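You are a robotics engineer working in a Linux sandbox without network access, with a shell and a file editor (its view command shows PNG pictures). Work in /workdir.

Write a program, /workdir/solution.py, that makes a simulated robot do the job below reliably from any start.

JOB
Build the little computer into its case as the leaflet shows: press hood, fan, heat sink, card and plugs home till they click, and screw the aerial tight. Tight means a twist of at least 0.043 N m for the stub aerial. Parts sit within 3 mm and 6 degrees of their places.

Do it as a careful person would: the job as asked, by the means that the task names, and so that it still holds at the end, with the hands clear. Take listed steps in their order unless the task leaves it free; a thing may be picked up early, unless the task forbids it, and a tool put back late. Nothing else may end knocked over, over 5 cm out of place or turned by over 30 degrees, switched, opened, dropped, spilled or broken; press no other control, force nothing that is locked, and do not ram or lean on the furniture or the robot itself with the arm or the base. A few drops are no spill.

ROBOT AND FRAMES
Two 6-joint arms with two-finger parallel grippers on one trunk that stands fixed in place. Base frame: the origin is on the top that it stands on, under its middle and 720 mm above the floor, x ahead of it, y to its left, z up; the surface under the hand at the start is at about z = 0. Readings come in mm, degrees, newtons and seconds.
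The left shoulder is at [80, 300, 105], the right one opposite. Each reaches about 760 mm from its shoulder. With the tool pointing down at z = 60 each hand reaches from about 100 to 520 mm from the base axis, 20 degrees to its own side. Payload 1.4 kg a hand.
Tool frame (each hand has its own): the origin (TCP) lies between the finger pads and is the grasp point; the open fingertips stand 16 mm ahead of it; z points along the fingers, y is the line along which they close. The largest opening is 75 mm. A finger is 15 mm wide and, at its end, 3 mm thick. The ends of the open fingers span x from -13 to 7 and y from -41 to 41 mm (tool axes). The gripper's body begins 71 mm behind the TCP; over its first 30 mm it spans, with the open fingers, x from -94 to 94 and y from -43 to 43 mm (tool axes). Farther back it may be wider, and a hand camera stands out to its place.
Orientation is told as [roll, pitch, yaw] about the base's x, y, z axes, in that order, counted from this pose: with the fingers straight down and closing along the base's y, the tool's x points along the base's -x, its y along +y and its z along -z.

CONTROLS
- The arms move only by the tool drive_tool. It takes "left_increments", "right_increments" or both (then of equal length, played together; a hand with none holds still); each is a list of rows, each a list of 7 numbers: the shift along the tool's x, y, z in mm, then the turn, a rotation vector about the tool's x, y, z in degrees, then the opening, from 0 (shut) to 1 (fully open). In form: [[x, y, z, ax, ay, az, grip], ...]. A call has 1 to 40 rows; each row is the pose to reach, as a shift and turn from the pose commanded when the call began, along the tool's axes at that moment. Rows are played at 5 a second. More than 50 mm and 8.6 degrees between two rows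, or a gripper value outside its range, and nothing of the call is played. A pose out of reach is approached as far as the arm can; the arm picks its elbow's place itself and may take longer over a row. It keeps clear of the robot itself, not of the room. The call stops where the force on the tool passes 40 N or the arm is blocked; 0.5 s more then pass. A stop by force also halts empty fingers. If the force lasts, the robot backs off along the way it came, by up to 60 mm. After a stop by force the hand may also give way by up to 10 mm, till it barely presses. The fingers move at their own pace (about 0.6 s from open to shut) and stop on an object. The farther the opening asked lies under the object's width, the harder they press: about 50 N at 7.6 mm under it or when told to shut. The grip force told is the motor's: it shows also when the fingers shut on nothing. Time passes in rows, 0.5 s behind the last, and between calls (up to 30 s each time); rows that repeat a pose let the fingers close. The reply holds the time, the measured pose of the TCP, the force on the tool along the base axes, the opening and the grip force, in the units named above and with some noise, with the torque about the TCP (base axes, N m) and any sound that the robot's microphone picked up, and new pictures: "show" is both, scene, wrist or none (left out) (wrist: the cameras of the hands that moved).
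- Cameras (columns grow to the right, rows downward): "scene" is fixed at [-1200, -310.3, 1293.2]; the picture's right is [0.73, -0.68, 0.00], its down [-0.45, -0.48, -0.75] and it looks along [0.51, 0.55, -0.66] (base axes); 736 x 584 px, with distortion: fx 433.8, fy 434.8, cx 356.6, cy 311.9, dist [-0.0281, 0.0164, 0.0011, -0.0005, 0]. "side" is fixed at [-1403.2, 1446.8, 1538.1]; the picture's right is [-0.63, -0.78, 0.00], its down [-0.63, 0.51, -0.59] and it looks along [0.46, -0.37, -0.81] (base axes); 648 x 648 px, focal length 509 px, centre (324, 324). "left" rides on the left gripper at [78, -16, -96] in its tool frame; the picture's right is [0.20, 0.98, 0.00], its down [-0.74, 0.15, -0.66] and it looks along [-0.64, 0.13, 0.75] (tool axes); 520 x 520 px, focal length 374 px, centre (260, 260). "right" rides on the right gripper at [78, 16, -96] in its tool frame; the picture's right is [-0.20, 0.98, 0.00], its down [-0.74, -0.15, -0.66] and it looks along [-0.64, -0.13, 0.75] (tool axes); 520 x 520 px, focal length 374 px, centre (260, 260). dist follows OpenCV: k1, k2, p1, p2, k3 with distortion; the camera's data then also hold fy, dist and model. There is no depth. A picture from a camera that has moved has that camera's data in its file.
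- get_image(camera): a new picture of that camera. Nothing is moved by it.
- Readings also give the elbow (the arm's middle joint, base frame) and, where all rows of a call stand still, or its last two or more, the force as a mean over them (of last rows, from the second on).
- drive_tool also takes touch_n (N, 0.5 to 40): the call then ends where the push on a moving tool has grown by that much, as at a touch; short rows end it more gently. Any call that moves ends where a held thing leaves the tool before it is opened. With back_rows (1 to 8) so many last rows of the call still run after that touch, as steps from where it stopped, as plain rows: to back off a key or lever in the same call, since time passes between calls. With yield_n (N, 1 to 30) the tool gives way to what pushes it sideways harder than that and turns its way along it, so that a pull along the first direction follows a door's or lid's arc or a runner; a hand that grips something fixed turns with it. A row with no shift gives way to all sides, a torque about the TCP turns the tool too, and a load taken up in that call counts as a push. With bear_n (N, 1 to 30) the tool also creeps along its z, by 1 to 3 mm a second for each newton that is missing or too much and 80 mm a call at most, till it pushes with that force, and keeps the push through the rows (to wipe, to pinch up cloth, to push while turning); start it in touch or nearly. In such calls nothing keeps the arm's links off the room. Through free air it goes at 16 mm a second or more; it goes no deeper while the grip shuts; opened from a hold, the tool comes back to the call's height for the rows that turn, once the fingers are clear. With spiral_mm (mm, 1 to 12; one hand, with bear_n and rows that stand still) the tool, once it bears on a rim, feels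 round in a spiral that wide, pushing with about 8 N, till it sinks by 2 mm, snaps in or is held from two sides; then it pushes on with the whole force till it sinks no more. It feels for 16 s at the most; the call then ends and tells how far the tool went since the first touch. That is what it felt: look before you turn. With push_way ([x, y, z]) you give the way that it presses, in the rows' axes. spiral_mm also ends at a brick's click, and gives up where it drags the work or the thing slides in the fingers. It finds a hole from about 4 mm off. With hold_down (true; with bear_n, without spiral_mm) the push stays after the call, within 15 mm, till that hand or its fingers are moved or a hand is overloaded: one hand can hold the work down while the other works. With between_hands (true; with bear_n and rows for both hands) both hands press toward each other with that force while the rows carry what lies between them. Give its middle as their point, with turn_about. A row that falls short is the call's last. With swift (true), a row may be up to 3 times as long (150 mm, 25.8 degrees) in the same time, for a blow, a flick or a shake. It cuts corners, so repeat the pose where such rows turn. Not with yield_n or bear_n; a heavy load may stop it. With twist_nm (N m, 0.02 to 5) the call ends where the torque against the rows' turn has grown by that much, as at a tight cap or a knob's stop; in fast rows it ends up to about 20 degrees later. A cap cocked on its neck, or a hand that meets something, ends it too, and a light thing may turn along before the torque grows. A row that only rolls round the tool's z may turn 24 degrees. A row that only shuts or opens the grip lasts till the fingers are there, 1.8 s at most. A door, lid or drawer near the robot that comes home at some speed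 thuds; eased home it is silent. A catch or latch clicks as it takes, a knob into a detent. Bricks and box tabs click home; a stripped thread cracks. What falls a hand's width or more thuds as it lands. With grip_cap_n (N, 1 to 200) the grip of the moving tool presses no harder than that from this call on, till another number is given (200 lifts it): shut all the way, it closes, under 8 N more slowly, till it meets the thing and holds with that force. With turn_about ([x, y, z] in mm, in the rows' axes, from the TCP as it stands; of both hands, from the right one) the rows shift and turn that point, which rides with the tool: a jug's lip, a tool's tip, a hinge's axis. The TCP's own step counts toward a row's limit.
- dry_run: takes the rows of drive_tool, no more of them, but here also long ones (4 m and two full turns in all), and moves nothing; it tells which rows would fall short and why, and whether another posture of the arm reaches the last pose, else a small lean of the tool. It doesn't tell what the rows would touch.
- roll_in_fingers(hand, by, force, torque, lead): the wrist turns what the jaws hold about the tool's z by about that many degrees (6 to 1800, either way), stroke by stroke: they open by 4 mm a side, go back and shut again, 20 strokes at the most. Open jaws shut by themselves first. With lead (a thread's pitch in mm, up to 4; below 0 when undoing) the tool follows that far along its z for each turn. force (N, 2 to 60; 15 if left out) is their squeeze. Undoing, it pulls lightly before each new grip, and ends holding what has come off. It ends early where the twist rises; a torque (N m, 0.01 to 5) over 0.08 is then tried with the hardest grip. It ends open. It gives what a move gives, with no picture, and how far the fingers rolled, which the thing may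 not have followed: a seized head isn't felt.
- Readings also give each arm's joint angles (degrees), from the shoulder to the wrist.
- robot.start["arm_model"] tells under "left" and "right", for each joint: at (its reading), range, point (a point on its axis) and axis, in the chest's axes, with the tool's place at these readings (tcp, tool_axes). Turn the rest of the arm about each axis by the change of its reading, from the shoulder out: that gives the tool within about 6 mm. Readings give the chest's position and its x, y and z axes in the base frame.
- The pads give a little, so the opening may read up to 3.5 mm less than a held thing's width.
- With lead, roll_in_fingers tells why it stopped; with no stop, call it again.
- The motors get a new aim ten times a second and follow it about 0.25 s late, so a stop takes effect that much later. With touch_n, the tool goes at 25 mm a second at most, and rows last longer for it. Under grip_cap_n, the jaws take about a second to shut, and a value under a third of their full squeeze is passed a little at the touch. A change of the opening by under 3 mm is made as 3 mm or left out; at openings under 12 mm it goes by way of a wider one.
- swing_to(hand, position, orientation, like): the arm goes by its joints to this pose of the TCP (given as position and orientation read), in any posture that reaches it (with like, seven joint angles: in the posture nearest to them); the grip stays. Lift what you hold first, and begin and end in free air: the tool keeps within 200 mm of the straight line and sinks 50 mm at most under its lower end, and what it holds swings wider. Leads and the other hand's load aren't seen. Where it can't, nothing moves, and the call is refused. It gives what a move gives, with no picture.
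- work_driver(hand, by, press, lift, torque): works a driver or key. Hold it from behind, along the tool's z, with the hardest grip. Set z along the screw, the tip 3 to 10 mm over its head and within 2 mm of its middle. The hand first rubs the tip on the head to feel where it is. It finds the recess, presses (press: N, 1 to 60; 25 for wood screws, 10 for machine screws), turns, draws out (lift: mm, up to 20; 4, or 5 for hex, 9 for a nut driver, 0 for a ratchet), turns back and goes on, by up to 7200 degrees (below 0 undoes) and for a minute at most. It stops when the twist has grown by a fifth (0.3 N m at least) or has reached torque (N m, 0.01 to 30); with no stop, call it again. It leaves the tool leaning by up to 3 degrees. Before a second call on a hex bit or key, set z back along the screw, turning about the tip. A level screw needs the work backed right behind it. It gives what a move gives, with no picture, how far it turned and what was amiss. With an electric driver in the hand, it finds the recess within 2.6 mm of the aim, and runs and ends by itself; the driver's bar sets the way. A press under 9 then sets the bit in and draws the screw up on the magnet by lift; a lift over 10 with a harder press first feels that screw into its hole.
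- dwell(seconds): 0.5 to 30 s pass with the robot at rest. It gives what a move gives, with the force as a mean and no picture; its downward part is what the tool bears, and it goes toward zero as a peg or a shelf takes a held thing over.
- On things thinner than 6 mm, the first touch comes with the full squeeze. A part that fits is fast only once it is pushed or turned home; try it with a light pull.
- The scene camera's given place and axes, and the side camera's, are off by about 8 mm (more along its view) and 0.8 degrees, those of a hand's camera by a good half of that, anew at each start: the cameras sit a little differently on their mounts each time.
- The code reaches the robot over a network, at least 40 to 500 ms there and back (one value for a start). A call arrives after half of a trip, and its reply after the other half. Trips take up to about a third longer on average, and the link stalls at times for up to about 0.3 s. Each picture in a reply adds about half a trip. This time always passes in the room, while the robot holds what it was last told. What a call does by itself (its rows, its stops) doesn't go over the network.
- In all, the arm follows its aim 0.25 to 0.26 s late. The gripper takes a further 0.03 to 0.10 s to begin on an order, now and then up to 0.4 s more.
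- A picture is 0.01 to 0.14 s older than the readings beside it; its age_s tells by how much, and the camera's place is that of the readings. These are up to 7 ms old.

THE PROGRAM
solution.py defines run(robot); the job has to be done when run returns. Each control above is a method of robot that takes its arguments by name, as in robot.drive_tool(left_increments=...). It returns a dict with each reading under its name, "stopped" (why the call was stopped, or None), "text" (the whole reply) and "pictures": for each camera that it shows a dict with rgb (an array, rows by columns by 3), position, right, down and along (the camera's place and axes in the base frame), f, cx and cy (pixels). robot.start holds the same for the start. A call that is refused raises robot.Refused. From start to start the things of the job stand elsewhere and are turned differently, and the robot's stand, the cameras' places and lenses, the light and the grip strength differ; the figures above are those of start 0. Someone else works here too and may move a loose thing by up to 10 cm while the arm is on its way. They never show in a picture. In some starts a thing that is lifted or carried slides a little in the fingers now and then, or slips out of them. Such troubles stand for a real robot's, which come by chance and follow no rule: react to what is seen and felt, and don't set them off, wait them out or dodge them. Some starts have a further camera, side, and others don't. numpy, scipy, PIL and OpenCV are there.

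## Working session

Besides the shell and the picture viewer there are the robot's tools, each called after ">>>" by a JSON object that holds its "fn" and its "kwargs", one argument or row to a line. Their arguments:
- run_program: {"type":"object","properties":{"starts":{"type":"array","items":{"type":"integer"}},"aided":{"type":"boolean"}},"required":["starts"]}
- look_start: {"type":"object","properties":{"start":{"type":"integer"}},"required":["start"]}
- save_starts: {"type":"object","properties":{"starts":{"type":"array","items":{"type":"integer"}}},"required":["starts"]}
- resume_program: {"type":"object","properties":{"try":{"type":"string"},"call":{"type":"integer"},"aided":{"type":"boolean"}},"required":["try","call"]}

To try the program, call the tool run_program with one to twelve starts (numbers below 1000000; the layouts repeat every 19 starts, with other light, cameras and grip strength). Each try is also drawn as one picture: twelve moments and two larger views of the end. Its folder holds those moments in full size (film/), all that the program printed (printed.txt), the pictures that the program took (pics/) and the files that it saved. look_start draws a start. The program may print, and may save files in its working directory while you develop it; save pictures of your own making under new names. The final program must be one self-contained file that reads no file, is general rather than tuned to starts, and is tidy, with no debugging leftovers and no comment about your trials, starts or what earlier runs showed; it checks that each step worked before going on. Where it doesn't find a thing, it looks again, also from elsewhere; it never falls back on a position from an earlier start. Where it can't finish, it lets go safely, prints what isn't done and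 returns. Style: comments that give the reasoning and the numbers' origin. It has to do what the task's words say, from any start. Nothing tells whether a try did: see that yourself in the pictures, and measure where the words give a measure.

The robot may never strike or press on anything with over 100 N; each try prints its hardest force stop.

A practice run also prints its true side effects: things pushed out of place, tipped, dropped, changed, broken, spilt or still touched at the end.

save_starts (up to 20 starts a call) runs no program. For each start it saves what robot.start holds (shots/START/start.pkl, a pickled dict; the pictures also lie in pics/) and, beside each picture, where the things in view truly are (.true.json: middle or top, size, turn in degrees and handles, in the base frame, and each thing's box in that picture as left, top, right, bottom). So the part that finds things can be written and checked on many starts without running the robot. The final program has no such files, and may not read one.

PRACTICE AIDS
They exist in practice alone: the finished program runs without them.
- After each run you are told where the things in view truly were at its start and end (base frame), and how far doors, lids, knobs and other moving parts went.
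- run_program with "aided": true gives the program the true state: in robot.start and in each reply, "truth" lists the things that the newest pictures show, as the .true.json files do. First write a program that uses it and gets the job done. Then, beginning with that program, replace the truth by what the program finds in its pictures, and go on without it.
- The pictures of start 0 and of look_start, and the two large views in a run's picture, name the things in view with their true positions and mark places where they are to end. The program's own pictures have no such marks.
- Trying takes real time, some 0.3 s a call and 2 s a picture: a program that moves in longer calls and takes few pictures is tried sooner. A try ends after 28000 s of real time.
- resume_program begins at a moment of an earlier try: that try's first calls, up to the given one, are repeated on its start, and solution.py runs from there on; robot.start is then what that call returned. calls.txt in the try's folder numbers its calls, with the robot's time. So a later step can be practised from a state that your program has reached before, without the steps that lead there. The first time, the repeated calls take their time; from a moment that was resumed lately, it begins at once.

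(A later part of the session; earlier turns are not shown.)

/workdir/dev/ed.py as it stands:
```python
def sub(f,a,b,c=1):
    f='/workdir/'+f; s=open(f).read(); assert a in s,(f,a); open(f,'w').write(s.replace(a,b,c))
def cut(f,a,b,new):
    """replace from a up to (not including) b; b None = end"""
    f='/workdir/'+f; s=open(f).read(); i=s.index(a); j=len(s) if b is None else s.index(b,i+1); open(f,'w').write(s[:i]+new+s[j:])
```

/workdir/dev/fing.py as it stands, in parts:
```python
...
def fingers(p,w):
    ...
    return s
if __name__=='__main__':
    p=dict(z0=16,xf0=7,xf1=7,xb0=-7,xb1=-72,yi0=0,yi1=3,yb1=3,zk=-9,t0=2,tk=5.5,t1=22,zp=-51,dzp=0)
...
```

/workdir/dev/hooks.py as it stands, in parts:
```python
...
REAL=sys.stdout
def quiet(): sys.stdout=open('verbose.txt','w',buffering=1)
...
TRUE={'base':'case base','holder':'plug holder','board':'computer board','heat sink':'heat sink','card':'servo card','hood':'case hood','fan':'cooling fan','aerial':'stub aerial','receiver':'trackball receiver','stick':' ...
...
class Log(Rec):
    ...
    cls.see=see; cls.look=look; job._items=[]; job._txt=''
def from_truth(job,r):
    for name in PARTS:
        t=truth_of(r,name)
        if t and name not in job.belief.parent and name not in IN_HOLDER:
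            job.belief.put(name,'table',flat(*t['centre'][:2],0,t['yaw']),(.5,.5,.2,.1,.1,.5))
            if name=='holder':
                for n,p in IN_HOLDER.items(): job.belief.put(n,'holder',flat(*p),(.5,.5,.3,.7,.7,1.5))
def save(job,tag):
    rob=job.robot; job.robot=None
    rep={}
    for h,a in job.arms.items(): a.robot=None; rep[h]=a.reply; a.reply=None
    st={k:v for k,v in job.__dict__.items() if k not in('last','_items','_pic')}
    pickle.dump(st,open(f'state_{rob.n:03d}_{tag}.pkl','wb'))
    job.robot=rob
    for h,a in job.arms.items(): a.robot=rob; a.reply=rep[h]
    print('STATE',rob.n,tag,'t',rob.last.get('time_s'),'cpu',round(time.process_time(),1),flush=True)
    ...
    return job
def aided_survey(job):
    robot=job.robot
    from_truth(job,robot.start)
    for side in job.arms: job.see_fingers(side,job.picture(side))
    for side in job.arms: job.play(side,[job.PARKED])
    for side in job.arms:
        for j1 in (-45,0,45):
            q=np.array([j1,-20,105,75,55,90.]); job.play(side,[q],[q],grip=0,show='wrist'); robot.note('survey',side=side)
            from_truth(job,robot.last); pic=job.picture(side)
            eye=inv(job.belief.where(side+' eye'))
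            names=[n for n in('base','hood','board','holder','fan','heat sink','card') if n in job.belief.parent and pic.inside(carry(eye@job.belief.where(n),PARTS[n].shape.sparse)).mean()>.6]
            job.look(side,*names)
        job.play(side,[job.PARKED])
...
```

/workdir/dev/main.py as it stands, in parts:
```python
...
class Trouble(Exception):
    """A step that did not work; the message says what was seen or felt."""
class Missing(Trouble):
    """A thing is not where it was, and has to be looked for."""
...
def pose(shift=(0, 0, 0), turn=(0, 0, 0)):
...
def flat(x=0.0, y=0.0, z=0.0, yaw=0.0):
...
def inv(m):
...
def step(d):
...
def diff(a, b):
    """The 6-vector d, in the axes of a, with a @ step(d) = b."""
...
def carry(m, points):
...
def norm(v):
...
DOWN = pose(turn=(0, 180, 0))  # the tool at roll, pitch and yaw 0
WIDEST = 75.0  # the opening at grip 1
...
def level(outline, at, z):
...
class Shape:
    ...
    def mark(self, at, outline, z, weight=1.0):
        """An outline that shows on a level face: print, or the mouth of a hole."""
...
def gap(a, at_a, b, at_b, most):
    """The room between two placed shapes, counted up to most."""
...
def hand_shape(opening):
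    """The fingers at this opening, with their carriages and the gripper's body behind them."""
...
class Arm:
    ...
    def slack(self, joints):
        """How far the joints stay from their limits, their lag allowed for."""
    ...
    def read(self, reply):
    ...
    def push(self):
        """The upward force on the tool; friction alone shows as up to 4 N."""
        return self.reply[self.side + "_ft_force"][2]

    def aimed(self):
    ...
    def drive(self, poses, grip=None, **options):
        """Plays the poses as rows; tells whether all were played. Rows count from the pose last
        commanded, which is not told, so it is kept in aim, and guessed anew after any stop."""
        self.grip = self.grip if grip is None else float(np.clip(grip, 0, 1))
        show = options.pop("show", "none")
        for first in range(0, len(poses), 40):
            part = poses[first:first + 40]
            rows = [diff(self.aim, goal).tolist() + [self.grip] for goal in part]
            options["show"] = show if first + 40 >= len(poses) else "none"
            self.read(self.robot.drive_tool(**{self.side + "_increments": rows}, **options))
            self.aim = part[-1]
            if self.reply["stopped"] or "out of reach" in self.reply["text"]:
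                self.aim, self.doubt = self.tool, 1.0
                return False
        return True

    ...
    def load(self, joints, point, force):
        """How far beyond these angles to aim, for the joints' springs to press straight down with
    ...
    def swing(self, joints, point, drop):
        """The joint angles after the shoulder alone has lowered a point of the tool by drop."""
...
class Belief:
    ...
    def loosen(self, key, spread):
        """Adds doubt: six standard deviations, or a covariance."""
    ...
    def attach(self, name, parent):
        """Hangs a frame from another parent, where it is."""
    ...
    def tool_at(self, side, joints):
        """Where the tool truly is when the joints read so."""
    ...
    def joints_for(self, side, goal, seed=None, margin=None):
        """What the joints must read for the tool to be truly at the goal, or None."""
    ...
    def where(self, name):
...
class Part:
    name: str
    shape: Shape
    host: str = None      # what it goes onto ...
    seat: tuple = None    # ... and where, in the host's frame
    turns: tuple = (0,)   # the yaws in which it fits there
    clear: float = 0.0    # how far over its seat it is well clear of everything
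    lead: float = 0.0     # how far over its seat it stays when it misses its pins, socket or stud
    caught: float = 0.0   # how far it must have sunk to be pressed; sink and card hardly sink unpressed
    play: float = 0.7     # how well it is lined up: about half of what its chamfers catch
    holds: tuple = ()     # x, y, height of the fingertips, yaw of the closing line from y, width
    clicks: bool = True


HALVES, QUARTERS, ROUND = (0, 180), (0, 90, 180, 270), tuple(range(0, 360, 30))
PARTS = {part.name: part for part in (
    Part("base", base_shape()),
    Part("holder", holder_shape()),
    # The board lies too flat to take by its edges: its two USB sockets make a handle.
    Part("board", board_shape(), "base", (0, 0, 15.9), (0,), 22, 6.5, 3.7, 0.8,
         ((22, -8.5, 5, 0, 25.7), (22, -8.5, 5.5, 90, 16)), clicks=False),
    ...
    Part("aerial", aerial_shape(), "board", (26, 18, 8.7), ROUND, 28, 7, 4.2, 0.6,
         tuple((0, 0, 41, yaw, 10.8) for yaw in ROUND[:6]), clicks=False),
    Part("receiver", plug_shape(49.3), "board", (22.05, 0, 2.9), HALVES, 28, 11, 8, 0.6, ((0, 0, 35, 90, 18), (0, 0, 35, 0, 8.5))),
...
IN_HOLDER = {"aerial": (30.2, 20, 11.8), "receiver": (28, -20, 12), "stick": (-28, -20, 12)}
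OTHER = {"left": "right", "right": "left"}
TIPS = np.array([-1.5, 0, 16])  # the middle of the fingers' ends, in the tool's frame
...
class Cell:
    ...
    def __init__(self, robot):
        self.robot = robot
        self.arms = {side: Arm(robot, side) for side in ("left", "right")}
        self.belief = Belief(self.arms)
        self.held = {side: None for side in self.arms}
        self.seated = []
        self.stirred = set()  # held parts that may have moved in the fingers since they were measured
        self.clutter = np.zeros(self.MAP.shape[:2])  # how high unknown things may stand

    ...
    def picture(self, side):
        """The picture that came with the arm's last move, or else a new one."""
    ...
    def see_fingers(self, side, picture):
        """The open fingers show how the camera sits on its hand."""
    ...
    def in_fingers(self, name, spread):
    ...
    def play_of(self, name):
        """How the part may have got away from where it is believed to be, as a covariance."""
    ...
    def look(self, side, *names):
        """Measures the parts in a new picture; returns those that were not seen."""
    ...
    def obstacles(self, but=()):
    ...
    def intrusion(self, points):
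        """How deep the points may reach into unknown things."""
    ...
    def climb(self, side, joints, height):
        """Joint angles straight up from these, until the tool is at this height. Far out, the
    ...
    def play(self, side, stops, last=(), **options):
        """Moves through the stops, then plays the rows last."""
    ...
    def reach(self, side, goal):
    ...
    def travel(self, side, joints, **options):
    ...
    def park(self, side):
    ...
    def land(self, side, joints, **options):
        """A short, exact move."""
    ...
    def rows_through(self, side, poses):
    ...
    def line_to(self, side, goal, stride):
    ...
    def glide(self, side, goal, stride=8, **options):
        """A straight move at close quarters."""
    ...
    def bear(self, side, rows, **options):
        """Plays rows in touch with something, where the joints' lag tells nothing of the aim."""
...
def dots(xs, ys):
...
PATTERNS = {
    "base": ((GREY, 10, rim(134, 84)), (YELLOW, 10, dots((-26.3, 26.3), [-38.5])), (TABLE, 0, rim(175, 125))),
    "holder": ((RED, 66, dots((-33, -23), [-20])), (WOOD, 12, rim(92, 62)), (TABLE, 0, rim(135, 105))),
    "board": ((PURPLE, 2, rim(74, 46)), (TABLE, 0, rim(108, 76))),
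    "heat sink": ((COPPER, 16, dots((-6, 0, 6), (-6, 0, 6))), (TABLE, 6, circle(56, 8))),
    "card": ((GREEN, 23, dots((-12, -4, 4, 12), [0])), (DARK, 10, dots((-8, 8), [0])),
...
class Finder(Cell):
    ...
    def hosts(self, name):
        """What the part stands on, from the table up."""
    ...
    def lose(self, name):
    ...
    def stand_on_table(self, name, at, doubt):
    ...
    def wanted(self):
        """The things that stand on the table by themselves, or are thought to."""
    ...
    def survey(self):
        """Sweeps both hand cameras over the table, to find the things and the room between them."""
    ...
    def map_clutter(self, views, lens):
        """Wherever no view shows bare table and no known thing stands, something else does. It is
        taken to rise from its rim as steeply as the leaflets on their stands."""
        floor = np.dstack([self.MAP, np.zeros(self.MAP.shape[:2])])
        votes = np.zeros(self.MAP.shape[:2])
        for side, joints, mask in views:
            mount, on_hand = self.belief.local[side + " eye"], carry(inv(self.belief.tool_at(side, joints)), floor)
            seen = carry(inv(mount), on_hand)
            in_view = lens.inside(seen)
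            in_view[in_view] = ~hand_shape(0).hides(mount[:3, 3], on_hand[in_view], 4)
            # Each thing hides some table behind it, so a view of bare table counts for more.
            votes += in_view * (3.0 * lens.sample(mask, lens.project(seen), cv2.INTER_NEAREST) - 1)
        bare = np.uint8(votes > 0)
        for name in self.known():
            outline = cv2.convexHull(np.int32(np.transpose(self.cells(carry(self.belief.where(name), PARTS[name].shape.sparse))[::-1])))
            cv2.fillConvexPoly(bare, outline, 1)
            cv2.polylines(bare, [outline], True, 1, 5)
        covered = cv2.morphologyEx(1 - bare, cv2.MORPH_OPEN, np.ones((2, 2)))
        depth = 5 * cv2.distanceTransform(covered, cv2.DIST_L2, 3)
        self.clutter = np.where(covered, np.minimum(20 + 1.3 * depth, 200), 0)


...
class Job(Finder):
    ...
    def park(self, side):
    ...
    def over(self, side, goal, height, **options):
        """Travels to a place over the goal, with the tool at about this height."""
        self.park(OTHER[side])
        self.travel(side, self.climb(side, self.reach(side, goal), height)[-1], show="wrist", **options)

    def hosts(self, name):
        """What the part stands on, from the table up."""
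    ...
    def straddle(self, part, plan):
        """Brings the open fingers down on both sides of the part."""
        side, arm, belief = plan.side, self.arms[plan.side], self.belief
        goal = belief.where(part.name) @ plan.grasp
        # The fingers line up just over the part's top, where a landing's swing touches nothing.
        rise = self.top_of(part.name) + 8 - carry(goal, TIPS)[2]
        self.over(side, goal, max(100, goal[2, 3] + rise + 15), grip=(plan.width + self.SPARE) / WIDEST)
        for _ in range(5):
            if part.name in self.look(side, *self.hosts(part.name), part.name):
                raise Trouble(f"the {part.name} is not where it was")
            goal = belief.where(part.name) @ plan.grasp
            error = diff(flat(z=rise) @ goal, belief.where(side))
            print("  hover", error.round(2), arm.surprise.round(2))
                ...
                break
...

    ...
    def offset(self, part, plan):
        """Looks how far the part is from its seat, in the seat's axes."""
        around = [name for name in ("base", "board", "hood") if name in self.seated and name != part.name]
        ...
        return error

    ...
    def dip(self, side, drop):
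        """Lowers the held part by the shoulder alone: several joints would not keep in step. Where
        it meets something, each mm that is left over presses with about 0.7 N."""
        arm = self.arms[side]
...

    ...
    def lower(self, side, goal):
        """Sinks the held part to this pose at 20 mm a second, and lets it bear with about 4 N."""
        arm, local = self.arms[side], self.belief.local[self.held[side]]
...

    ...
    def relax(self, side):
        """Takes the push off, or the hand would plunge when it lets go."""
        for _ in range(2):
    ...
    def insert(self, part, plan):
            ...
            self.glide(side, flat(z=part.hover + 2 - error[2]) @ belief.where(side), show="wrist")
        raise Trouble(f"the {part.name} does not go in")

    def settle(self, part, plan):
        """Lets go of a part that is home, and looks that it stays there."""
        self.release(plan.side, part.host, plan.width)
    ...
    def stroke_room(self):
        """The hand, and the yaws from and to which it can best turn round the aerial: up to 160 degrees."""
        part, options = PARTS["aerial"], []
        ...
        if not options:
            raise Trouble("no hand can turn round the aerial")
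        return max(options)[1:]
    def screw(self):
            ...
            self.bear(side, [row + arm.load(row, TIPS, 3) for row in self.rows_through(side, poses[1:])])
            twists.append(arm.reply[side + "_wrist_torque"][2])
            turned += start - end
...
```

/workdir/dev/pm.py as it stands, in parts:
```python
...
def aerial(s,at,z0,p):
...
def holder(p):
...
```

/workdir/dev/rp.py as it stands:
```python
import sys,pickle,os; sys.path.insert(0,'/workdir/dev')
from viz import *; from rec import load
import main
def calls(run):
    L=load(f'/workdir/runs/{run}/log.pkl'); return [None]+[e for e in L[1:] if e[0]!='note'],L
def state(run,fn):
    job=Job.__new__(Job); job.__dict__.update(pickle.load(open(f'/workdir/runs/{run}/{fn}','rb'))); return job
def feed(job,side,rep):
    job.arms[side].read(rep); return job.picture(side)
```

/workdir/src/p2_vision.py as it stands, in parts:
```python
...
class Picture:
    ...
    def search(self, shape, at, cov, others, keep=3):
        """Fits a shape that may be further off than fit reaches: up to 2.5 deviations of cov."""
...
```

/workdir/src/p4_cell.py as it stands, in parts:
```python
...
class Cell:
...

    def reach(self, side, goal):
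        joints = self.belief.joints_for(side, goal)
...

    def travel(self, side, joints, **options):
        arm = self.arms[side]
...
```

View /tmp/a.png

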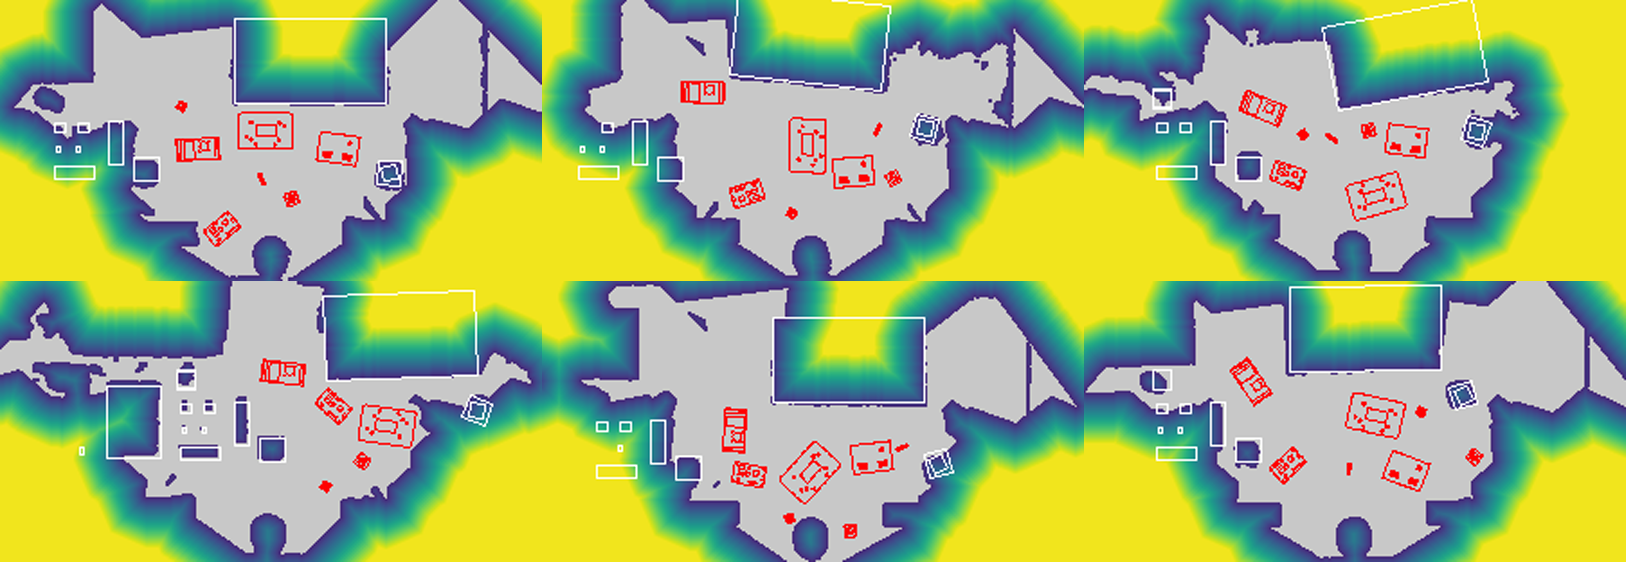

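```bash
cd /workdir; cp src/p6_job.py dev/old_p6.txt; rm src/p6_job.py
cat > src/p6_plan.py <<'E'


# ---------------------------------------------------------------------------------------------
# Choosing a hand and a hold.

@dataclass(eq=False)
class Hold:
    side: str
    grasp: np.ndarray  # the tool in the part's frame
    width: float
    cost: float = 0.0


@dataclass
class Plan:
    merit: float
    hold: Hold
    host: str         # what the part is put on ...
    seat: np.ndarray  # ... and where


class Planner(Finder):
    EASY = 12.0  # the ease of a pose that leaves nothing to wish for

    def __init__(self, robot):
        super().__init__(robot)
        self.hold = None  # the last one that was taken
        self.failed = []  # the holds that went wrong with the present part

    def holds(self, part):
        for side, (x, y, z, yaw, width), flip, lean in itertools.product(self.arms, part.holds, HALVES, (0, 10, -10, 20, -20, 30, -30)):
            # A leaning finger's end dips by half its width times the sine.
            tips = flat(x, y, z + 6.3 * abs(np.sin(np.radians(lean))), yaw + flip)
            grasp = tips @ DOWN @ pose(turn=(0, lean, 0)) @ pose(-TIPS)
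            failures = sum(old.side == side and norm(diff(old.grasp, grasp)[3:]) < 25 for old in self.failed)
            yield Hold(side, grasp, width, 0.4 * abs(lean) + 4 * failures)

    def ease(self, part, hold, at, rise):
        """How well the hand stands with the part at this pose, and rise over it: the least of its
        joints' slack (degrees) and of twice the room round its fingers (mm). It must be over 0."""
        arm, tool, least = self.arms[hold.side], at @ hold.grasp, self.EASY
        for up in (0, rise):
            least = min(least, arm.slack(self.belief.joints_for(hold.side, flat(z=up) @ tool)) - 1.5)
            if least < 0:
                return least
        hands = [hand_shape(min(round(hold.width + spare), 75)) for spare in (0, 6)]
        least = min(least, 2 * min(gap(hand, tool, *other, 8) for other in self.obstacles([part.name]) for hand in hands) - 1)
        # The map takes shadows for things too, so it only speaks against a pose, and rules none out.
        return least / (1 + max(self.intrusion(carry(tool, hands[1].sparse)) + 10, 0) / 10)

    def takes(self, part):
        """The holds by which the part can be taken as it stands, with their merits."""
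        if part.name in self.held.values():
            return [(0.0, Hold(self.hold.side, inv(self.belief.local[part.name]), self.hold.width))]
        eases = [(self.ease(part, hold, self.belief.where(part.name), 20), hold) for hold in self.holds(part)]
        return [(min(ease, self.EASY / 2) - self.EASY / 2 - hold.cost, hold) for ease, hold in eases if ease > 0]

    def seatings(self, part, takes):
        """The plans that put the part in its place by one of these holds, the best first."""
        plans = []
        for (merit, hold), turn in itertools.product(takes, part.turns):
            seat = flat(*part.seat, turn)
            ease = self.ease(part, hold, self.belief.where(part.host) @ seat, part.clear)
            if ease > 0:
                plans.append(Plan(merit + ease, hold, part.host, seat))
        return sorted(plans, key=lambda plan: -plan.merit)

    def free_spots(self, part):
        """Poses on the table with 15 mm of bare table round the part, the nearest first."""
        here, things = self.belief.where(part.name), self.obstacles([part.name])
        spots = dots(range(120, 461, 30), range(-450, 451, 30))
        size = part.shape.high - part.shape.low + 30
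        floor = level(dots(*(np.linspace(-s / 2, s / 2, int(s / 8) + 2) for s in size[:2])), (0, 0), 0)
        for spot, yaw in itertools.product(spots[np.argsort(norm(spots - here[:2, 3]))], range(0, 360 // len(part.turns), 30)):
            at = flat(*spot, 0, yaw)
            if self.intrusion(carry(at, floor)) < 0 and all(gap(part.shape, at, *other, 20) >= 20 for other in things):
                yield at

    def relay(self, part, takes):
        """A plan that sets the part down where it can be taken anew for its place, or None."""
        firsts = sorted(takes, key=lambda take: -take[0])[:3]
        seconds = self.seatings(part, [(-hold.cost, hold) for hold in self.holds(part)])[:3]
        best = None
        for at in self.free_spots(part) if firsts and seconds else ():
            for merit, hold in firsts:
                put = min(self.ease(part, hold, at, 20), self.EASY / 2)
                for second in seconds if put > 2 else ():
                    take = min(self.ease(part, second.hold, at, 20), self.EASY / 2)
                    total = merit + put + take - self.EASY + second.merit
                    if take > 2 and (best is None or total > best.merit):
                        best = Plan(total, hold, "table", at)
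            if best and best.merit > firsts[0][0] + seconds[0].merit - 0.5:
                break
        return best

    def choose(self, part):
        """The best plan for the part. A wrist rolls only 118 degrees each way, so a part that fits
        one way round may have to be set down and taken again; that is worth it for much more ease."""
        takes = self.takes(part)
        plans = self.seatings(part, takes)[:1]
        if part.name not in IN_HOLDER and not (plans and plans[0].merit > 2):
            relay = self.relay(part, takes)
            plans += [relay] if relay and (not plans or relay.merit > plans[0].merit + 5) else []
        if not plans:
            raise Missing(f"no hand can bring the {part.name} to its place")
        return plans[-1]
E
cat > src/p7_job.py <<'E'


# ---------------------------------------------------------------------------------------------
# The job.

class Job(Planner):
    HOVER = 4.5  # how far over its pins, socket or stud a part is lined up
    SPARE = 14   # how much wider than a part the fingers open to take it
    # Where to aim in turn, in the tool's x and y, if a part that looks lined up does not go in.
    # Its place in the fingers is least sure along x, toward the camera.
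    ASIDES = ((0, 0), (0, 0), (1, 0), (-1, 0), (0, 0.9), (0, -0.9), (1.9, 0), (-1.9, 0), (1, 1), (-1, -1), (1, -1), (-1, 1))

    def __init__(self, robot):
        super().__init__(robot)
        self.origin = None  # a plan that puts the held part back
        self.tight = False

    def top_of(self, name):
        return carry(self.belief.where(name), PARTS[name].shape.sparse)[:, 2].max()

    def seat_of(self, plan):
        return self.belief.where(plan.host) @ plan.seat

    def over(self, side, goal, height, **options):
        """Travels to a place over the goal, with the tool at about this height."""
        self.park(OTHER[side])
        self.travel(side, self.climb(side, self.reach(side, goal), max(height, 100))[-1], show="wrist", **options)

    def behold(self, side, name):
        """Measures a part and what it stands on; one of the two must be seen."""
        names = self.hosts(name) + [name]
        if len(self.look(side, *names)) == len(names):
            raise self.lose(name)

    # --- Taking a part.

    def straddle(self, part, hold):
        """Brings the open fingers down on both sides of the part."""
        side, arm, belief = hold.side, self.arms[hold.side], self.belief
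        goal = belief.where(part.name) @ hold.grasp
        # The fingers line up just over the part's top, where a landing's swing touches nothing.
        rise = self.top_of(part.name) + 8 - carry(goal, TIPS)[2]
        self.over(side, goal, goal[2, 3] + rise + 15, grip=(hold.width + self.SPARE) / WIDEST)
        for i in range(10):
            self.behold(side, part.name)
            goal = belief.where(part.name) @ hold.grasp
            error = diff(flat(z=rise) @ goal, belief.where(side))
            print("  hover", error.round(2), arm.surprise.round(2))  #D
            if norm(error[:2]) > 1.6 + 0.1 * i or abs(error[2]) > 3 or norm(error[3:]) > 1.5 + 0.1 * i:
                self.land(side, self.reach(side, flat(z=rise) @ goal), show="wrist")
                continue
            self.glide(side, goal, show="wrist")
            self.behold(side, part.name)
            error = diff(belief.where(part.name) @ hold.grasp, belief.where(side))
            print("  down", error.round(2), arm.surprise.round(2), arm.reply[side + "_ft_force"])  #D
            if norm(error[:2]) < 3 + 0.1 * i and abs(error[2]) < 3 and norm(error[3:]) < 4:
                return
            self.withdraw(side, part.name)
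        raise Trouble(f"the fingers do not get round the {part.name}")

    def check_grip(self, side):
        """The pads give, so the opening reads up to 3.5 mm less than the part's width."""
        opening = self.arms[side].opening
        if not self.hold.width - 4.2 < opening < self.hold.width + 2:
            raise Trouble(f"the fingers stand {opening} mm apart, for a part of {self.hold.width}")

    def pick(self, part, hold):
        side, arm, belief = hold.side, self.arms[hold.side], self.belief
        self.hold = hold
        self.straddle(part, hold)
        self.origin = Plan(0, hold, belief.parent[part.name], belief.local[part.name])
        arm.drive([arm.aim] * 2, grip=0, grip_cap_n=200, show="wrist")
        self.check_grip(side)
        belief.attach(part.name, side)
        self.held[side] = part.name
        self.stir(part.name, self.CLOSING)
        self.look(side, part.name)
        self.glide(side, flat(z=25) @ belief.where(side), show="wrist")
        self.check_grip(side)
        self.look(side, part.name)
        print("  lifted", arm.opening, diff(inv(hold.grasp), belief.local[part.name]).round(2), arm.surprise.round(2))  #D

    def stir(self, name, spread):
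        self.belief.loosen(name, self.in_fingers(name, spread))
        self.stirred.add(name)

    # --- Putting it in.

    def offset(self, part, plan):
        """Looks how far the part is from its seat, in the seat's axes."""
        side, around = plan.hold.side, ["base"] + [name for name in ("board", "hood") if name in self.seated]
        if self.held[side]:
            self.check_grip(side)
        missing = self.look(side, *around, part.name)
        if set(around) <= set(missing):
            raise self.lose("base")
        error = diff(self.seat_of(plan), self.belief.where(part.name))
        print("  offset", part.name, error.round(2), missing, self.arms[side].surprise.round(2), self.arms[side].reply[side + "_ft_force"], self.arms[side].reply["time_s"])  #D
        return error

    def line_up(self, part, plan, aside):
        """Brings the held part to hang where the shoulder alone will swing it onto its place, and
        returns its height. Each landing scatters by about 0.6 mm, so it is repeated until one is good."""
        side, arm, belief = plan.hold.side, self.arms[plan.hold.side], self.belief
        for i in range(14):
            error, local = self.offset(part, plan), belief.local[part.name]
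            goal = flat(*belief.where(side)[:2, :2] @ aside) @ self.seat_of(plan) @ flat(z=part.lead)
            miss = diff(goal, belief.tool_at(side, arm.swing(arm.joints, local[:3, 3], error[2] - part.lead)) @ local)
            if part.turns == ROUND:
                miss[5] = 0
            print("  miss", miss.round(2))  #D
            if norm(miss[:2]) < part.play + 0.05 * i and abs(error[2] - part.lead - self.HOVER) < 3 and norm(miss[3:]) < 1.2 + 0.08 * i:
                return error[2]
            # The first landing at a new place may be 5 mm off, so it keeps clear of everything.
            if error[2] > part.clear - 5 and (error[2] > part.clear + 6 or norm(error[:2]) > 2.5 + norm(aside) or arm.push() > 6):
                joints = self.reach(side, flat(z=part.clear - part.lead) @ goal @ inv(local))
            else:
                joints = arm.swing(self.reach(side, goal @ inv(local)), local[:3, 3], -self.HOVER)
            self.land(side, joints, show="wrist")
        raise Trouble(f"the {part.name} does not come to hang over its place")

    def touched(self, name):
        """A touch may shift the base on the table, and the part in the fingers."""
        self.belief.loosen("base", (0.3, 0.3, 0.02, 0.02, 0.02, 0.2))
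        self.stir(name, self.PRESSED)

    def dip(self, side, drop):
        """Lowers the held part by the shoulder alone: several joints would not keep in step. Where
        it meets something, each mm that is left over presses with about 0.7 N."""
        arm = self.arms[side]
        rows = [arm.swing(arm.aimed(), self.foot(side), d) for d in np.linspace(0, drop, int(drop / 3) + 2)[1:]]
        self.bear(side, rows + rows[-1:] * 2, show="wrist")
        self.touched(self.held[side])

    def lower(self, side, goal):
        """Sinks the held part to this pose at 20 mm a second, and lets it bear with about 4 N."""
        arm, local = self.arms[side], self.belief.local[self.held[side]]
        rows = self.line_to(side, flat(z=-1) @ goal @ inv(local), 4)
        self.bear(side, rows + [rows[-1] + arm.load(rows[-1], local[:3, 3], 3)] * 3, show="wrist")
        self.touched(self.held[side])

    def press(self, side):
        """Presses the held part straight down, harder and harder, until something clicks.
        Push fits need up to 24 N; the gears' give costs a tenth of what is asked."""
        arm, clicks, start = self.arms[side], self.arms[side].clicks, self.arms[side].joints
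        for low, high in ((4, 20), (20, 27), (27, 34)):
            loads = [arm.load(start, self.foot(side), force) for force in (*np.linspace(low, high, 5)[1:], high, high)]
            self.bear(side, [start + load + arm.LAG * np.clip(load, -1, 1) for load in loads])
            print("  press", high, arm.reply[side + "_ft_force"], (arm.joints - start).round(1))  #D
            if arm.clicks > clicks or arm.reply["stopped"]:
                break
        self.touched(self.held[side])

    def relax(self, side):
        """Takes the push off, or the hand would plunge when it lets go."""
        for _ in range(3):
            self.bear(side, [self.arms[side].joints] * 2, show="wrist")
            print("  relaxed", self.arms[side].reply[side + "_ft_force"])  #D
            if self.arms[side].push() < 6:
                break

    def insert(self, part, plan):
        """Puts the held part on its pins, socket or stud, and presses it till it clicks."""
        side, arm, belief = plan.hold.side, self.arms[plan.hold.side], self.belief
        goal = self.seat_of(plan) @ inv(belief.local[part.name])
        self.over(side, goal, goal[2, 3] + part.clear + 15)
        clicks = arm.clicks
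        for aside in np.array(self.ASIDES):
            height = self.line_up(part, plan, aside)
            self.dip(side, height - part.lead + 6)
            error = self.offset(part, plan)
            print("  DIPPED", part.name, aside, error.round(1))  #D
            if error[2] < part.caught and norm(error[:2]) < 2.5:
                if part.lead > 6 and error[2] > part.rest + 1.5:
                    self.lower(side, self.seat_of(plan) @ flat(z=part.rest))
                if part.clicks and arm.clicks == clicks:
                    self.press(side)
                self.relax(side)
                error = self.offset(part, plan)
                if arm.clicks > clicks if part.clicks else error[2] < part.rest + 2:
                    return
            print("RETRY", part.name)  #D
            self.glide(side, flat(z=part.lead + self.HOVER + 3 - error[2]) @ belief.where(side), show="wrist")
        raise Trouble(f"the {part.name} does not go in")

    # --- Letting go.

    def withdraw(self, side, name):
        """Draws the open fingers up clear of the part."""
        tool = self.belief.where(side)
        self.glide(side, flat(z=self.top_of(name) + 15 - carry(tool, TIPS)[2]) @ tool, show="wrist")

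    def release(self, side, host):
        arm, belief, name = self.arms[side], self.belief, self.held[side]
        belief.attach(name, host)
        belief.loosen(name, self.play_of(name) / 4)
        self.held[side] = None
        arm.drive([arm.aim] * 2, grip=(self.hold.width + 7) / WIDEST)
        self.withdraw(side, name)

    def settle(self, part, plan):
        """Lets go of a part that is home, and looks that it stays there."""
        self.release(plan.hold.side, part.host)
        error = self.offset(part, plan) - np.eye(6)[2] * part.rest
        if norm(error[:3]) > 3 or norm(error[3:5 if part.turns == ROUND else 6]) > 6:
            raise Trouble(f"the {part.name} sits {norm(error[:3]):.1f} mm and {norm(error[3:]):.1f} degrees off")
        self.belief.put(part.name, part.host, plan.seat @ flat(z=part.rest), (0.3, 0.3, 0.2, 0.3, 0.3, 0.4))
        self.seated.append(part.name)

    def set_down(self, part, plan):
        """Stands the held part on the table, or back in the holder."""
        side, belief = plan.hold.side, self.belief
        goal = self.seat_of(plan) @ inv(belief.local[part.name])
        self.over(side, goal, goal[2, 3] + 40)
        for height in (25, 14):
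            self.look(side, *[name for name in ("holder", part.name) if name in (plan.host, part.name)])
            self.land(side, self.reach(side, flat(z=height) @ self.seat_of(plan) @ inv(belief.local[part.name])), show="wrist")
        # With nothing else in view the table's height is in doubt by some mm, so the part is felt down.
        for depth in (2, 6, 10):
            self.lower(side, flat(z=-depth) @ self.seat_of(plan))
            print("  set down", depth, diff(self.seat_of(plan), belief.where(part.name)).round(1), self.arms[side].push())  #D
            if diff(self.seat_of(plan), belief.where(part.name))[2] > -depth:
                break
        self.relax(side)
        self.release(side, plan.host)
        if plan.host == "table":
            self.stand_on_table(part.name, belief.where(part.name), 5)

    # --- The aerial.

    def round_aerial(self, side, yaw):
        return Hold(side, flat(0, 0, PARTS["aerial"].holds[0][2] + 2, yaw) @ DOWN @ pose(-TIPS), 10.8)

    def stroke_room(self):
        """The hand, and the yaws from and to which it can best turn round the aerial: up to 160 degrees."""
        at, options = self.belief.where("aerial"), []
        for side in self.arms:
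            eases = [self.ease(PARTS["aerial"], self.round_aerial(side, yaw), at, 30) for yaw in range(0, 360, 20)] * 2
            for first, count in itertools.product(range(18), range(2, 9)):
                least = min(eases[first:first + count + 1])
                if least > 1:
                    options.append((count + least / 4, side, 20 * (first + count), 20 * first))
        if not options:
            raise Trouble("no hand can turn round the aerial")
        return max(options)[1:]

    def stroke(self, side, grasps, squeeze):
        """One stroke clockwise with a light push, and back with open fingers. Returns the twist at
        its end; with no squeeze, that is the wrist's own friction."""
        arm, belief = self.arms[side], self.belief
        poses = [belief.where("aerial") @ grasp for grasp in grasps]
        if squeeze:
            arm.drive([arm.aim] * 2, grip=0, grip_cap_n=squeeze)
            self.check_grip(side)
        self.bear(side, [row + arm.load(row, TIPS, 3 * bool(squeeze)) for row in self.rows_through(side, poses[1:])])
        twist = arm.reply[side + "_wrist_torque"][2]
        print("  stroke", squeeze, twist, arm.opening, arm.reply[side + "_ft_force"])  #D
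        self.bear(side, [arm.joints])
        arm.drive([arm.aim] * 2, grip=(self.hold.width + 11) / WIDEST)
        rows = self.rows_through(side, poses[-2::-1])
        self.play(side, rows[:1], rows[1:] + rows[-1:] * 3, show="wrist")
        belief.loosen("aerial", (0.1, 0.1, 0.4, 0.3, 0.3, 0))
        self.look(side, "base", "hood", "aerial")
        print("  back", diff(poses[0], belief.where(side)).round(1), arm.surprise.round(2), belief.local["aerial"][:3, 3].round(1))  #D
        return twist

    def screw(self):
        """Turns the aerial down stroke by stroke; its thread has three turns. The fingers limit the
        twist: squeezing with about 24 N they slip on it at some 0.12 N m, far under what strips it."""
        side, start, end = self.stroke_room()
        grasps = [self.round_aerial(side, yaw).grasp for yaw in np.linspace(start, end, int(np.ceil((start - end) / 7)) + 1)]
        self.hold = self.round_aerial(side, start)
        self.straddle(PARTS["aerial"], self.hold)
        friction, twists = self.stroke(side, grasps, 0), []
        for turned in range(0, 7 * 360, start - end):
            twists.append(self.stroke(side, grasps, 20 if turned < 5 * 360 else 40) - friction)
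            # The reading scatters by 0.015 N m: two strokes must show well over the 0.043 that is asked.
            if len(twists) > 1 and min(twists[-2:]) > 0.075:
                self.tight = True
                break
        self.withdraw(side, "aerial")
        print("SCREWED", turned, friction, np.round(twists, 2))  #D
        if not self.tight:
            raise Trouble("the aerial does not get tight")

    # --- From the first look to the last.

    def begin(self):
        for side in self.arms:
            self.see_fingers(side, self.picture(side))
        for side in self.arms:
            self.play(side, [self.PARKED])

    def advance(self, part):
        """Brings one part from wherever it is into its place."""
        if not all(self.merits[name] for name in self.wanted()):
            self.survey()
        for name in self.wanted():
            if not self.merits[name] and name in ("base", "holder" if part.name in IN_HOLDER else part.name):
                raise Missing(f"the {name} is nowhere to be seen")
        for _ in range(3):
            if part.name in self.seated:
                break
            plan = self.choose(part)
            print("PLAN", part.name, plan.hold.side, plan.hold.width, round(plan.hold.cost, 1), plan.host, round(plan.merit, 1))  #D
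            if part.name not in self.held.values():
                self.pick(part, plan.hold)
                self.robot.mark(self, part.name[:4] + "_picked")  #D
            if plan.host == "table":
                self.set_down(part, plan)
            else:
                self.insert(part, plan)
                self.settle(part, plan)
                self.robot.mark(self, part.name[:4] + "_done")  #D
        if part.name not in self.seated:
            raise Trouble(f"the {part.name} finds no place to be taken from")
        if part.name == "aerial":
            self.screw()

    def recover(self, keep):
        """Gets the hands out of trouble: up into free air, and empty unless they keep their load."""
        for side, arm in self.arms.items():
            name = self.held[side]
            if name:
                arm.drive([arm.aim] * 3)  # fingers that have lost their part take a moment to shut
                if arm.opening < self.hold.width - 4.2:
                    self.dropped(side)
            elif self.hold and self.hold.side == side and arm.grip < 0.01 < arm.opening - 1:
                arm.drive([arm.aim] * 2, grip=(self.hold.width + self.SPARE) / WIDEST)
            tool = self.belief.where(side)
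            if tool[2, 3] < 135:
                self.glide(side, flat(z=140 - tool[2, 3]) @ tool)
            if self.held[side] and not keep:
                self.set_down(PARTS[name], self.origin)

    def dropped(self, side):
        name, self.held[side] = self.held[side], None
        self.stand_on_table(name, self.belief.where(name), 60)
        self.merits[name] = 0.0

    def install(self, part):
        self.failed, trouble = [], None
        for _ in range(6):
            try:
                if trouble:
                    self.recover(keep=isinstance(trouble, Missing))
                return self.advance(part)
            except Trouble as new:
                print(f"Trouble with the {part.name}: {new}.")
                trouble = new
                if isinstance(new, Missing):
                    self.merits["base"] = 0.0
                elif self.hold:
                    self.failed.append(self.hold)
        raise Trouble(f"the {part.name} has failed six times")

    def finish(self):
        """Leaves the hands empty and clear, as far as that can be done safely."""
        for action in (lambda: self.recover(keep=False), lambda: self.park("left"), lambda: self.park("right")):
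            try:
                action()
            except Trouble as trouble:
                print(f"While clearing the hands: {trouble}.")


def run(robot):
    job = Job(robot)
    parts = [part for part in PARTS.values() if part.host]
    try:
        job.begin()
        for part in parts:
            job.install(part)
    except Trouble as trouble:
        print(f"Giving up: {trouble}.")
    job.finish()
    undone = [f"the {part.name} is not in its place" for part in parts if part.name not in job.seated]
    undone += [] if job.tight else ["the aerial is not tight"]
    print("Not done: " + "; ".join(undone) + "." if undone else "Done: all parts are in, and the aerial is tight.")
E
cd dev; cat > _e.py <<'E'
from ed import *
cut('src/p5_find.py','        depth = 5 * cv2',None,'''        # The leaflets face the robot: all along their sides they rise with x from their foot.
        rows = np.arange(len(covered))[:, None]
        foot = np.maximum.accumulate(np.where(cv2.morphologyEx(covered, cv2.MORPH_OPEN, np.ones((25, 25))), 0, rows))
        depth = 5 * np.maximum(cv2.distanceTransform(covered, cv2.DIST_L2, 3), (rows - foot) * (foot > 0))
        self.clutter = np.where(covered, np.minimum(20 + 1.3 * depth, 200), -np.inf)
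''')
sub('src/p4_cell.py','self.clutter = np.zeros(self.MAP.shape[:2])  #','self.clutter = np.full(self.MAP.shape[:2], -np.inf)  #')
sub('src/p4_cell.py','    clicks: bool = True\n','    clicks: bool = True\n    rest: float = 0.0     # how far over its seat it is let go\n')
sub('src/p4_cell.py','ROUND[:6]), clicks=False)','ROUND[:6]), clicks=False, rest=3)')
sub('src/p3_arm.py','''            self.read(self.robot.drive_tool(**{self.side + "_increments": rows}, **options))
''','''            try:
                self.read(self.robot.drive_tool(**{self.side + "_increments": rows}, **options))
            except self.robot.Refused as refusal:
                raise Trouble(f"a move was refused: {refusal}") from refusal
''')
E
python _e.py; cat rec.py
cat > build.py <<'E'
"""python build.py [dev|final]"""
import glob,sys
src=''.join(open(f).read() for f in sorted(glob.glob('/workdir/src/p*.py')))
open('/workdir/dev/main.py','w').write(src)
mode=sys.argv[1] if len(sys.argv)>1 else ''
if mode=='final':
    open('/workdir/solution.py','w').write(''.join(l for l in src.splitlines(True) if not l.rstrip().endswith('#D')))
if mode=='dev':
    open('/workdir/solution.py','w').write("import sys; sys.path.insert(0,'/workdir/dev')\nfrom hooks import dev_run as run\n")
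E
```

```text
"""Development recorder: wraps the robot, keeps every call and reply."""
import pickle,os,time
class Rec:
    def __init__(s,robot,name='log.pkl'):
        s._r=robot; s.start=robot.start; s.Refused=robot.Refused
        s.f=open(name,'wb'); s.put('start',{},robot.start); s.n=0
    def put(s,*a): pickle.dump(a,s.f); s.f.flush()
    def note(s,tag,**kw): s.put('note',dict(tag=tag),kw)
    def __getattr__(s,n):
        fn=getattr(s._r,n)
        def call(**kw):
            r=fn(**kw); s.n+=1; s.put(n,kw,r); return r
        return call
def load(p):
    out=[]
    with open(p,'rb') as f:
        while True:
            try: out.append(pickle.load(f))
            except Exception: break
    return out
```

```bash
cd /workdir/dev; cat > _e.py <<'E'
from ed import *
f='src/p7_job.py'
sub(f,'''            self.play(side, [self.PARKED])

''','''            self.play(side, [self.PARKED])
        self.survey()
        self.robot.mark(self, "surveyed")  #D

''')
sub(f,'''        if not all(self.merits[name] for name in self.wanted()):
            self.survey()
        for name''','''        for name''')
sub(f,'''                    self.recover(keep=isinstance(trouble, Missing))
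''','''                    self.recover(keep=isinstance(trouble, Missing))
                    if isinstance(trouble, Missing) or not all(self.merits.values()):
                        self.survey()
''')
sub(f,'''                if isinstance(new, Missing):
                    self.merits["base"] = 0.0
                elif self.hold:
''','''                if self.hold and not isinstance(new, Missing):
''')
sub(f,'self.failed, trouble = [], None','self.hold, self.failed, trouble = None, [], None')
cut('dev/hooks.py','def from_truth','def save','')
cut('dev/hooks.py','def aided_survey',None,'''def mark(self,job,tag): save(job,tag)
Log.mark=mark
def summary():
    L=open('verbose.txt').read().split('\\n')
    n=lambda k: sum(l.lstrip().startswith(k) for l in L)
    out=[l[:150] for l in L if l.startswith(('Trouble','Giving','While','Not done','Done'))]
    print('plans',*[l.split()[-5][0]+l.split()[-1]+('T' if 'table' in l else '') for l in L if l.startswith('PLAN')],'| retry',*[l[6:10] for l in L if l.startswith('RETRY')],'| wide',*[l.split()[1][:4] for l in L if l.lstrip().startswith('WIDE')],'|',*out,file=REAL)
def dev_run(robot):
    quiet(); robot=Log(robot)
    job0=main.Job.__init__
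    def init(self,r): job0(self,r); install(self)
    main.Job.__init__=init
    try: main.run(robot)
    finally:
        print('END',robot.n,robot.last.get('time_s'),time.process_time(),flush=True); summary()
''')
E
python _e.py; python build.py dev; cat > feas.py <<'E'
from rp import *
from hooks import TRUE
import glob,json,re,time
def layout(s):
    out={}
    for f in glob.glob(f'/workdir/runs/*_start*/') :
        pass
    txt=open('/workdir/dev/lay.txt').read().split('== start ')[s+1]
    for n,t in TRUE.items():
        m=re.search(t+r' +\[(.*?)\] \[.*?\] (\S+)',txt)
        if m: c=[float(x) for x in m[1].split(',')]; out[n]=(c[0],c[1],float(m[2]))
    return out
def make(s):
    class R: start=pickle.load(open(f'/workdir/shots/{s}/start.pkl','rb'))
    job=Job(R); lay=layout(s)
    for a in job.arms.values(): a.joints=job.PARKED.astype(float)
    for n in PATTERNS: job.stand_on_table(n,flat(*lay[n][:2],0,lay[n][2]),1)
    return job,lay
if __name__=='__main__':
  for s in map(int,sys.argv[1:]) if sys.argv[1:] else range(19):
    try: job,lay=make(s)
    except KeyError as e: print(s,'missing',e); continue
    line=f'{s:2d} base{lay["base"]} '; t=time.time()
    for n,part in PARTS.items():
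        if not part.host: continue
        for k in range(3):
            try: p=job.choose(part)
            except Trouble: line+=f' {n[:4]}:NONE'; job.belief.put(n,part.host,flat(*part.seat),[1]*6); break
            line+=f' {n[:4]}:{p.hold.side[0]}{p.merit:.0f}'+(f'T{p.seat[:2,3]}' if p.host=='table' else '')
            job.belief.put(n,p.host,p.seat,[1]*6)
            if p.host!='table': break
        job.seated.append(n)
        if n=='aerial': r=job.stroke_room(); line+=f' screw {r[0][0]}{r[1]-r[2]}'
    print(line,round(time.time()-t))
E
python feas.py
```

```text
Traceback (most recent call last):
  File "/workdir/dev/feas.py", line 33, in <module>
    if n=='aerial': r=job.stroke_room(); line+=f' screw {r[0][0]}{r[1]-r[2]}'
                      ~~~~~~~~~~~~~~~^^
  File "/workdir/dev/main.py", line 1569, in stroke_room
    raise Trouble("no hand can turn round the aerial")
main.Trouble: no hand can turn round the aerial
```

```bash
cd /workdir/dev; cat > _t.py <<'E'
from feas import *
job,lay=make(0)
for n,part in PARTS.items():
    if not part.host: continue
    p=job.choose(part); print(n,p.merit,p.host); job.belief.put(n,p.host,p.seat,[1]*6); job.seated.append(n)
    if n=='aerial': break
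at=job.belief.where('aerial')
for side in job.arms:
  for rise in (5,30):
    print(side,np.round([job.ease(part,job.round_aerial(side,y),at,rise) for y in range(0,360,20)]))
E
python _t.py; wc -l main.py; ls ../src
```

```text
board 5.14713653734697 base
heat sink 6.280904550419487 board
card 10.79999999999999 board
hood 9.74207960337145 base
fan 6.999999999999943 hood
aerial 8.0 board
left [  8.   5.   2.  -1.  -2.  -4.  -4.  -1.   0.   4.   6.   7. -14. -36. -58. -48. -26.  -5.]
left [  2.  -1.  -5. -10.  -2.  -4.  -4.  -1.  -8.  -3.   0.   3. -14. -36. -58. -48. -26.  -5.]
right [-48. -58. -36. -14.   7.   8.   6.   3.   1.  -1.  -1.  -0.   2.   5.   7.  10.  -4. -26.]
right [-48. -58. -36. -14.   5.   2.  -0.  -4.  -7.  -9. -10.  -8.  -5.  -2.   1.   4.  -4. -26.]
1703 main.py
p0_head.py
p1_shapes.py
p2_vision.py
p3_arm.py
p4_cell.py
p5_find.py
p6_plan.py
p7_job.py
```

```bash
cd /workdir/dev; cat > _e.py <<'E'
from ed import *
f='src/p7_job.py'
sub(f,'at, 30) for yaw in range(0, 360, 20)]','at, 0) for yaw in range(0, 360, 20)]')
cut('src/p4_cell.py','    def reach(self','    def travel(','''    def reach(self, side, goal, lean=2.0):
        """Joint angles for a pose. Far out the wrist's range ends, and the tool may lean so much."""
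        joints = self.belief.joints_for(side, goal)
        if joints is not None and self.arms[side].slack(joints) < 0:
            joints = self.belief.joints_for(side, goal, joints, margin=1)
        if joints is None or norm(diff(goal, self.belief.tool_at(side, joints))[3:]) > lean:
            raise Trouble(f"the {side} arm cannot reach {goal[:3, 3].round()}")
        return joints

''')
sub(f,'''            error = diff(flat(z=rise) @ goal, belief.where(side))
''','''            hover = self.reach(side, flat(z=rise) @ goal, lean=20)
            error = diff(belief.tool_at(side, hover), belief.where(side))
''')
sub(f,'self.land(side, self.reach(side, flat(z=rise) @ goal), show="wrist")','self.land(side, hover, show="wrist")')
E
python _e.py; python build.py dev; python feas.py
```

```text
 0 base(347.0, 18.0, -91.0)  boar:l5 heat:l6 card:l11 hood:l10 fan:l7 aeri:r8 screw r80 rece:r-5 stic:r4 6
 1 base(288.0, -62.0, -103.0)  boar:r1 heat:l6 card:r11 hood:l12T[300.  90.] hood:r12 fan:r7 aeri:r12 screw r160 rece:r3 stic:r5 10
 2 base(305.0, 17.0, -1.0)  boar:l9 heat:r6 card:r7 hood:l12 fan:r4 aeri:r7 screw l160 rece:l2 stic:l6 6
3 missing 'heat sink'
 4 base(152.0, -57.0, 107.0)  boar:l10 heat:l6 card:l11 hood:l12 fan:l7 aeri:r12 screw r160 rece:r11 stic:r12 7
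5 missing 'holder'
 6 base(288.0, 92.0, 6.0)  boar:l10 heat:l6 card:l11 hood:l12 fan:l7 aeri:r4 screw l160 rece:l-4 stic:r4 6
 7 base(276.0, 92.0, -173.0)  boar:r6 heat:l6 card:l11 hood:l12T[330. 240.] hood:l12 fan:r2 aeri:r8 screw l160 rece:r2 stic:l4 6
8 missing 'card'
9 missing 'card'
10 base(251.0, 11.0, 171.0)  boar:r6 heat:l6 card:r-2T[ 210. -240.] card:r11 hood:l12 fan:l7 aeri:r12 screw r160 rece:r9 stic:r6 8
11 missing 'holder'
12 base(183.0, 33.0, 178.0)  boar:l2T[120. 150.] boar:l10 heat:l6 card:NONE hood:l12 fan:l7 aeri:r12 screw r160 rece:r10 stic:r6 8
13 base(260.0, 138.0, -93.0)  boar:r9 heat:r0 card:NONE hood:l12 fan:l7 aeri:l12 screw l160 rece:r4 stic:l4 9
14 missing 'heat sink'
15 missing 'holder'
16 base(309.0, 2.0, -72.0)  boar:l10 heat:l6 card:r10 hood:l12T[210. 120.] hood:r12 fan:r7 aeri:r8 screw r160 rece:r-5 stic:l7 43
17 base(319.0, 64.0, -94.0)  boar:l10 heat:l6 card:l11 hood:l12T[450. 300.] hood:l12 fan:l7 aeri:r6 screw l160 rece:r-2 stic:r4 7
18 base(258.0, -10.0, -174.0)  boar:l9 heat:r6 card:r11 hood:l6 fan:r7 aeri:r12 screw r160 rece:r11 stic:r9 6
```

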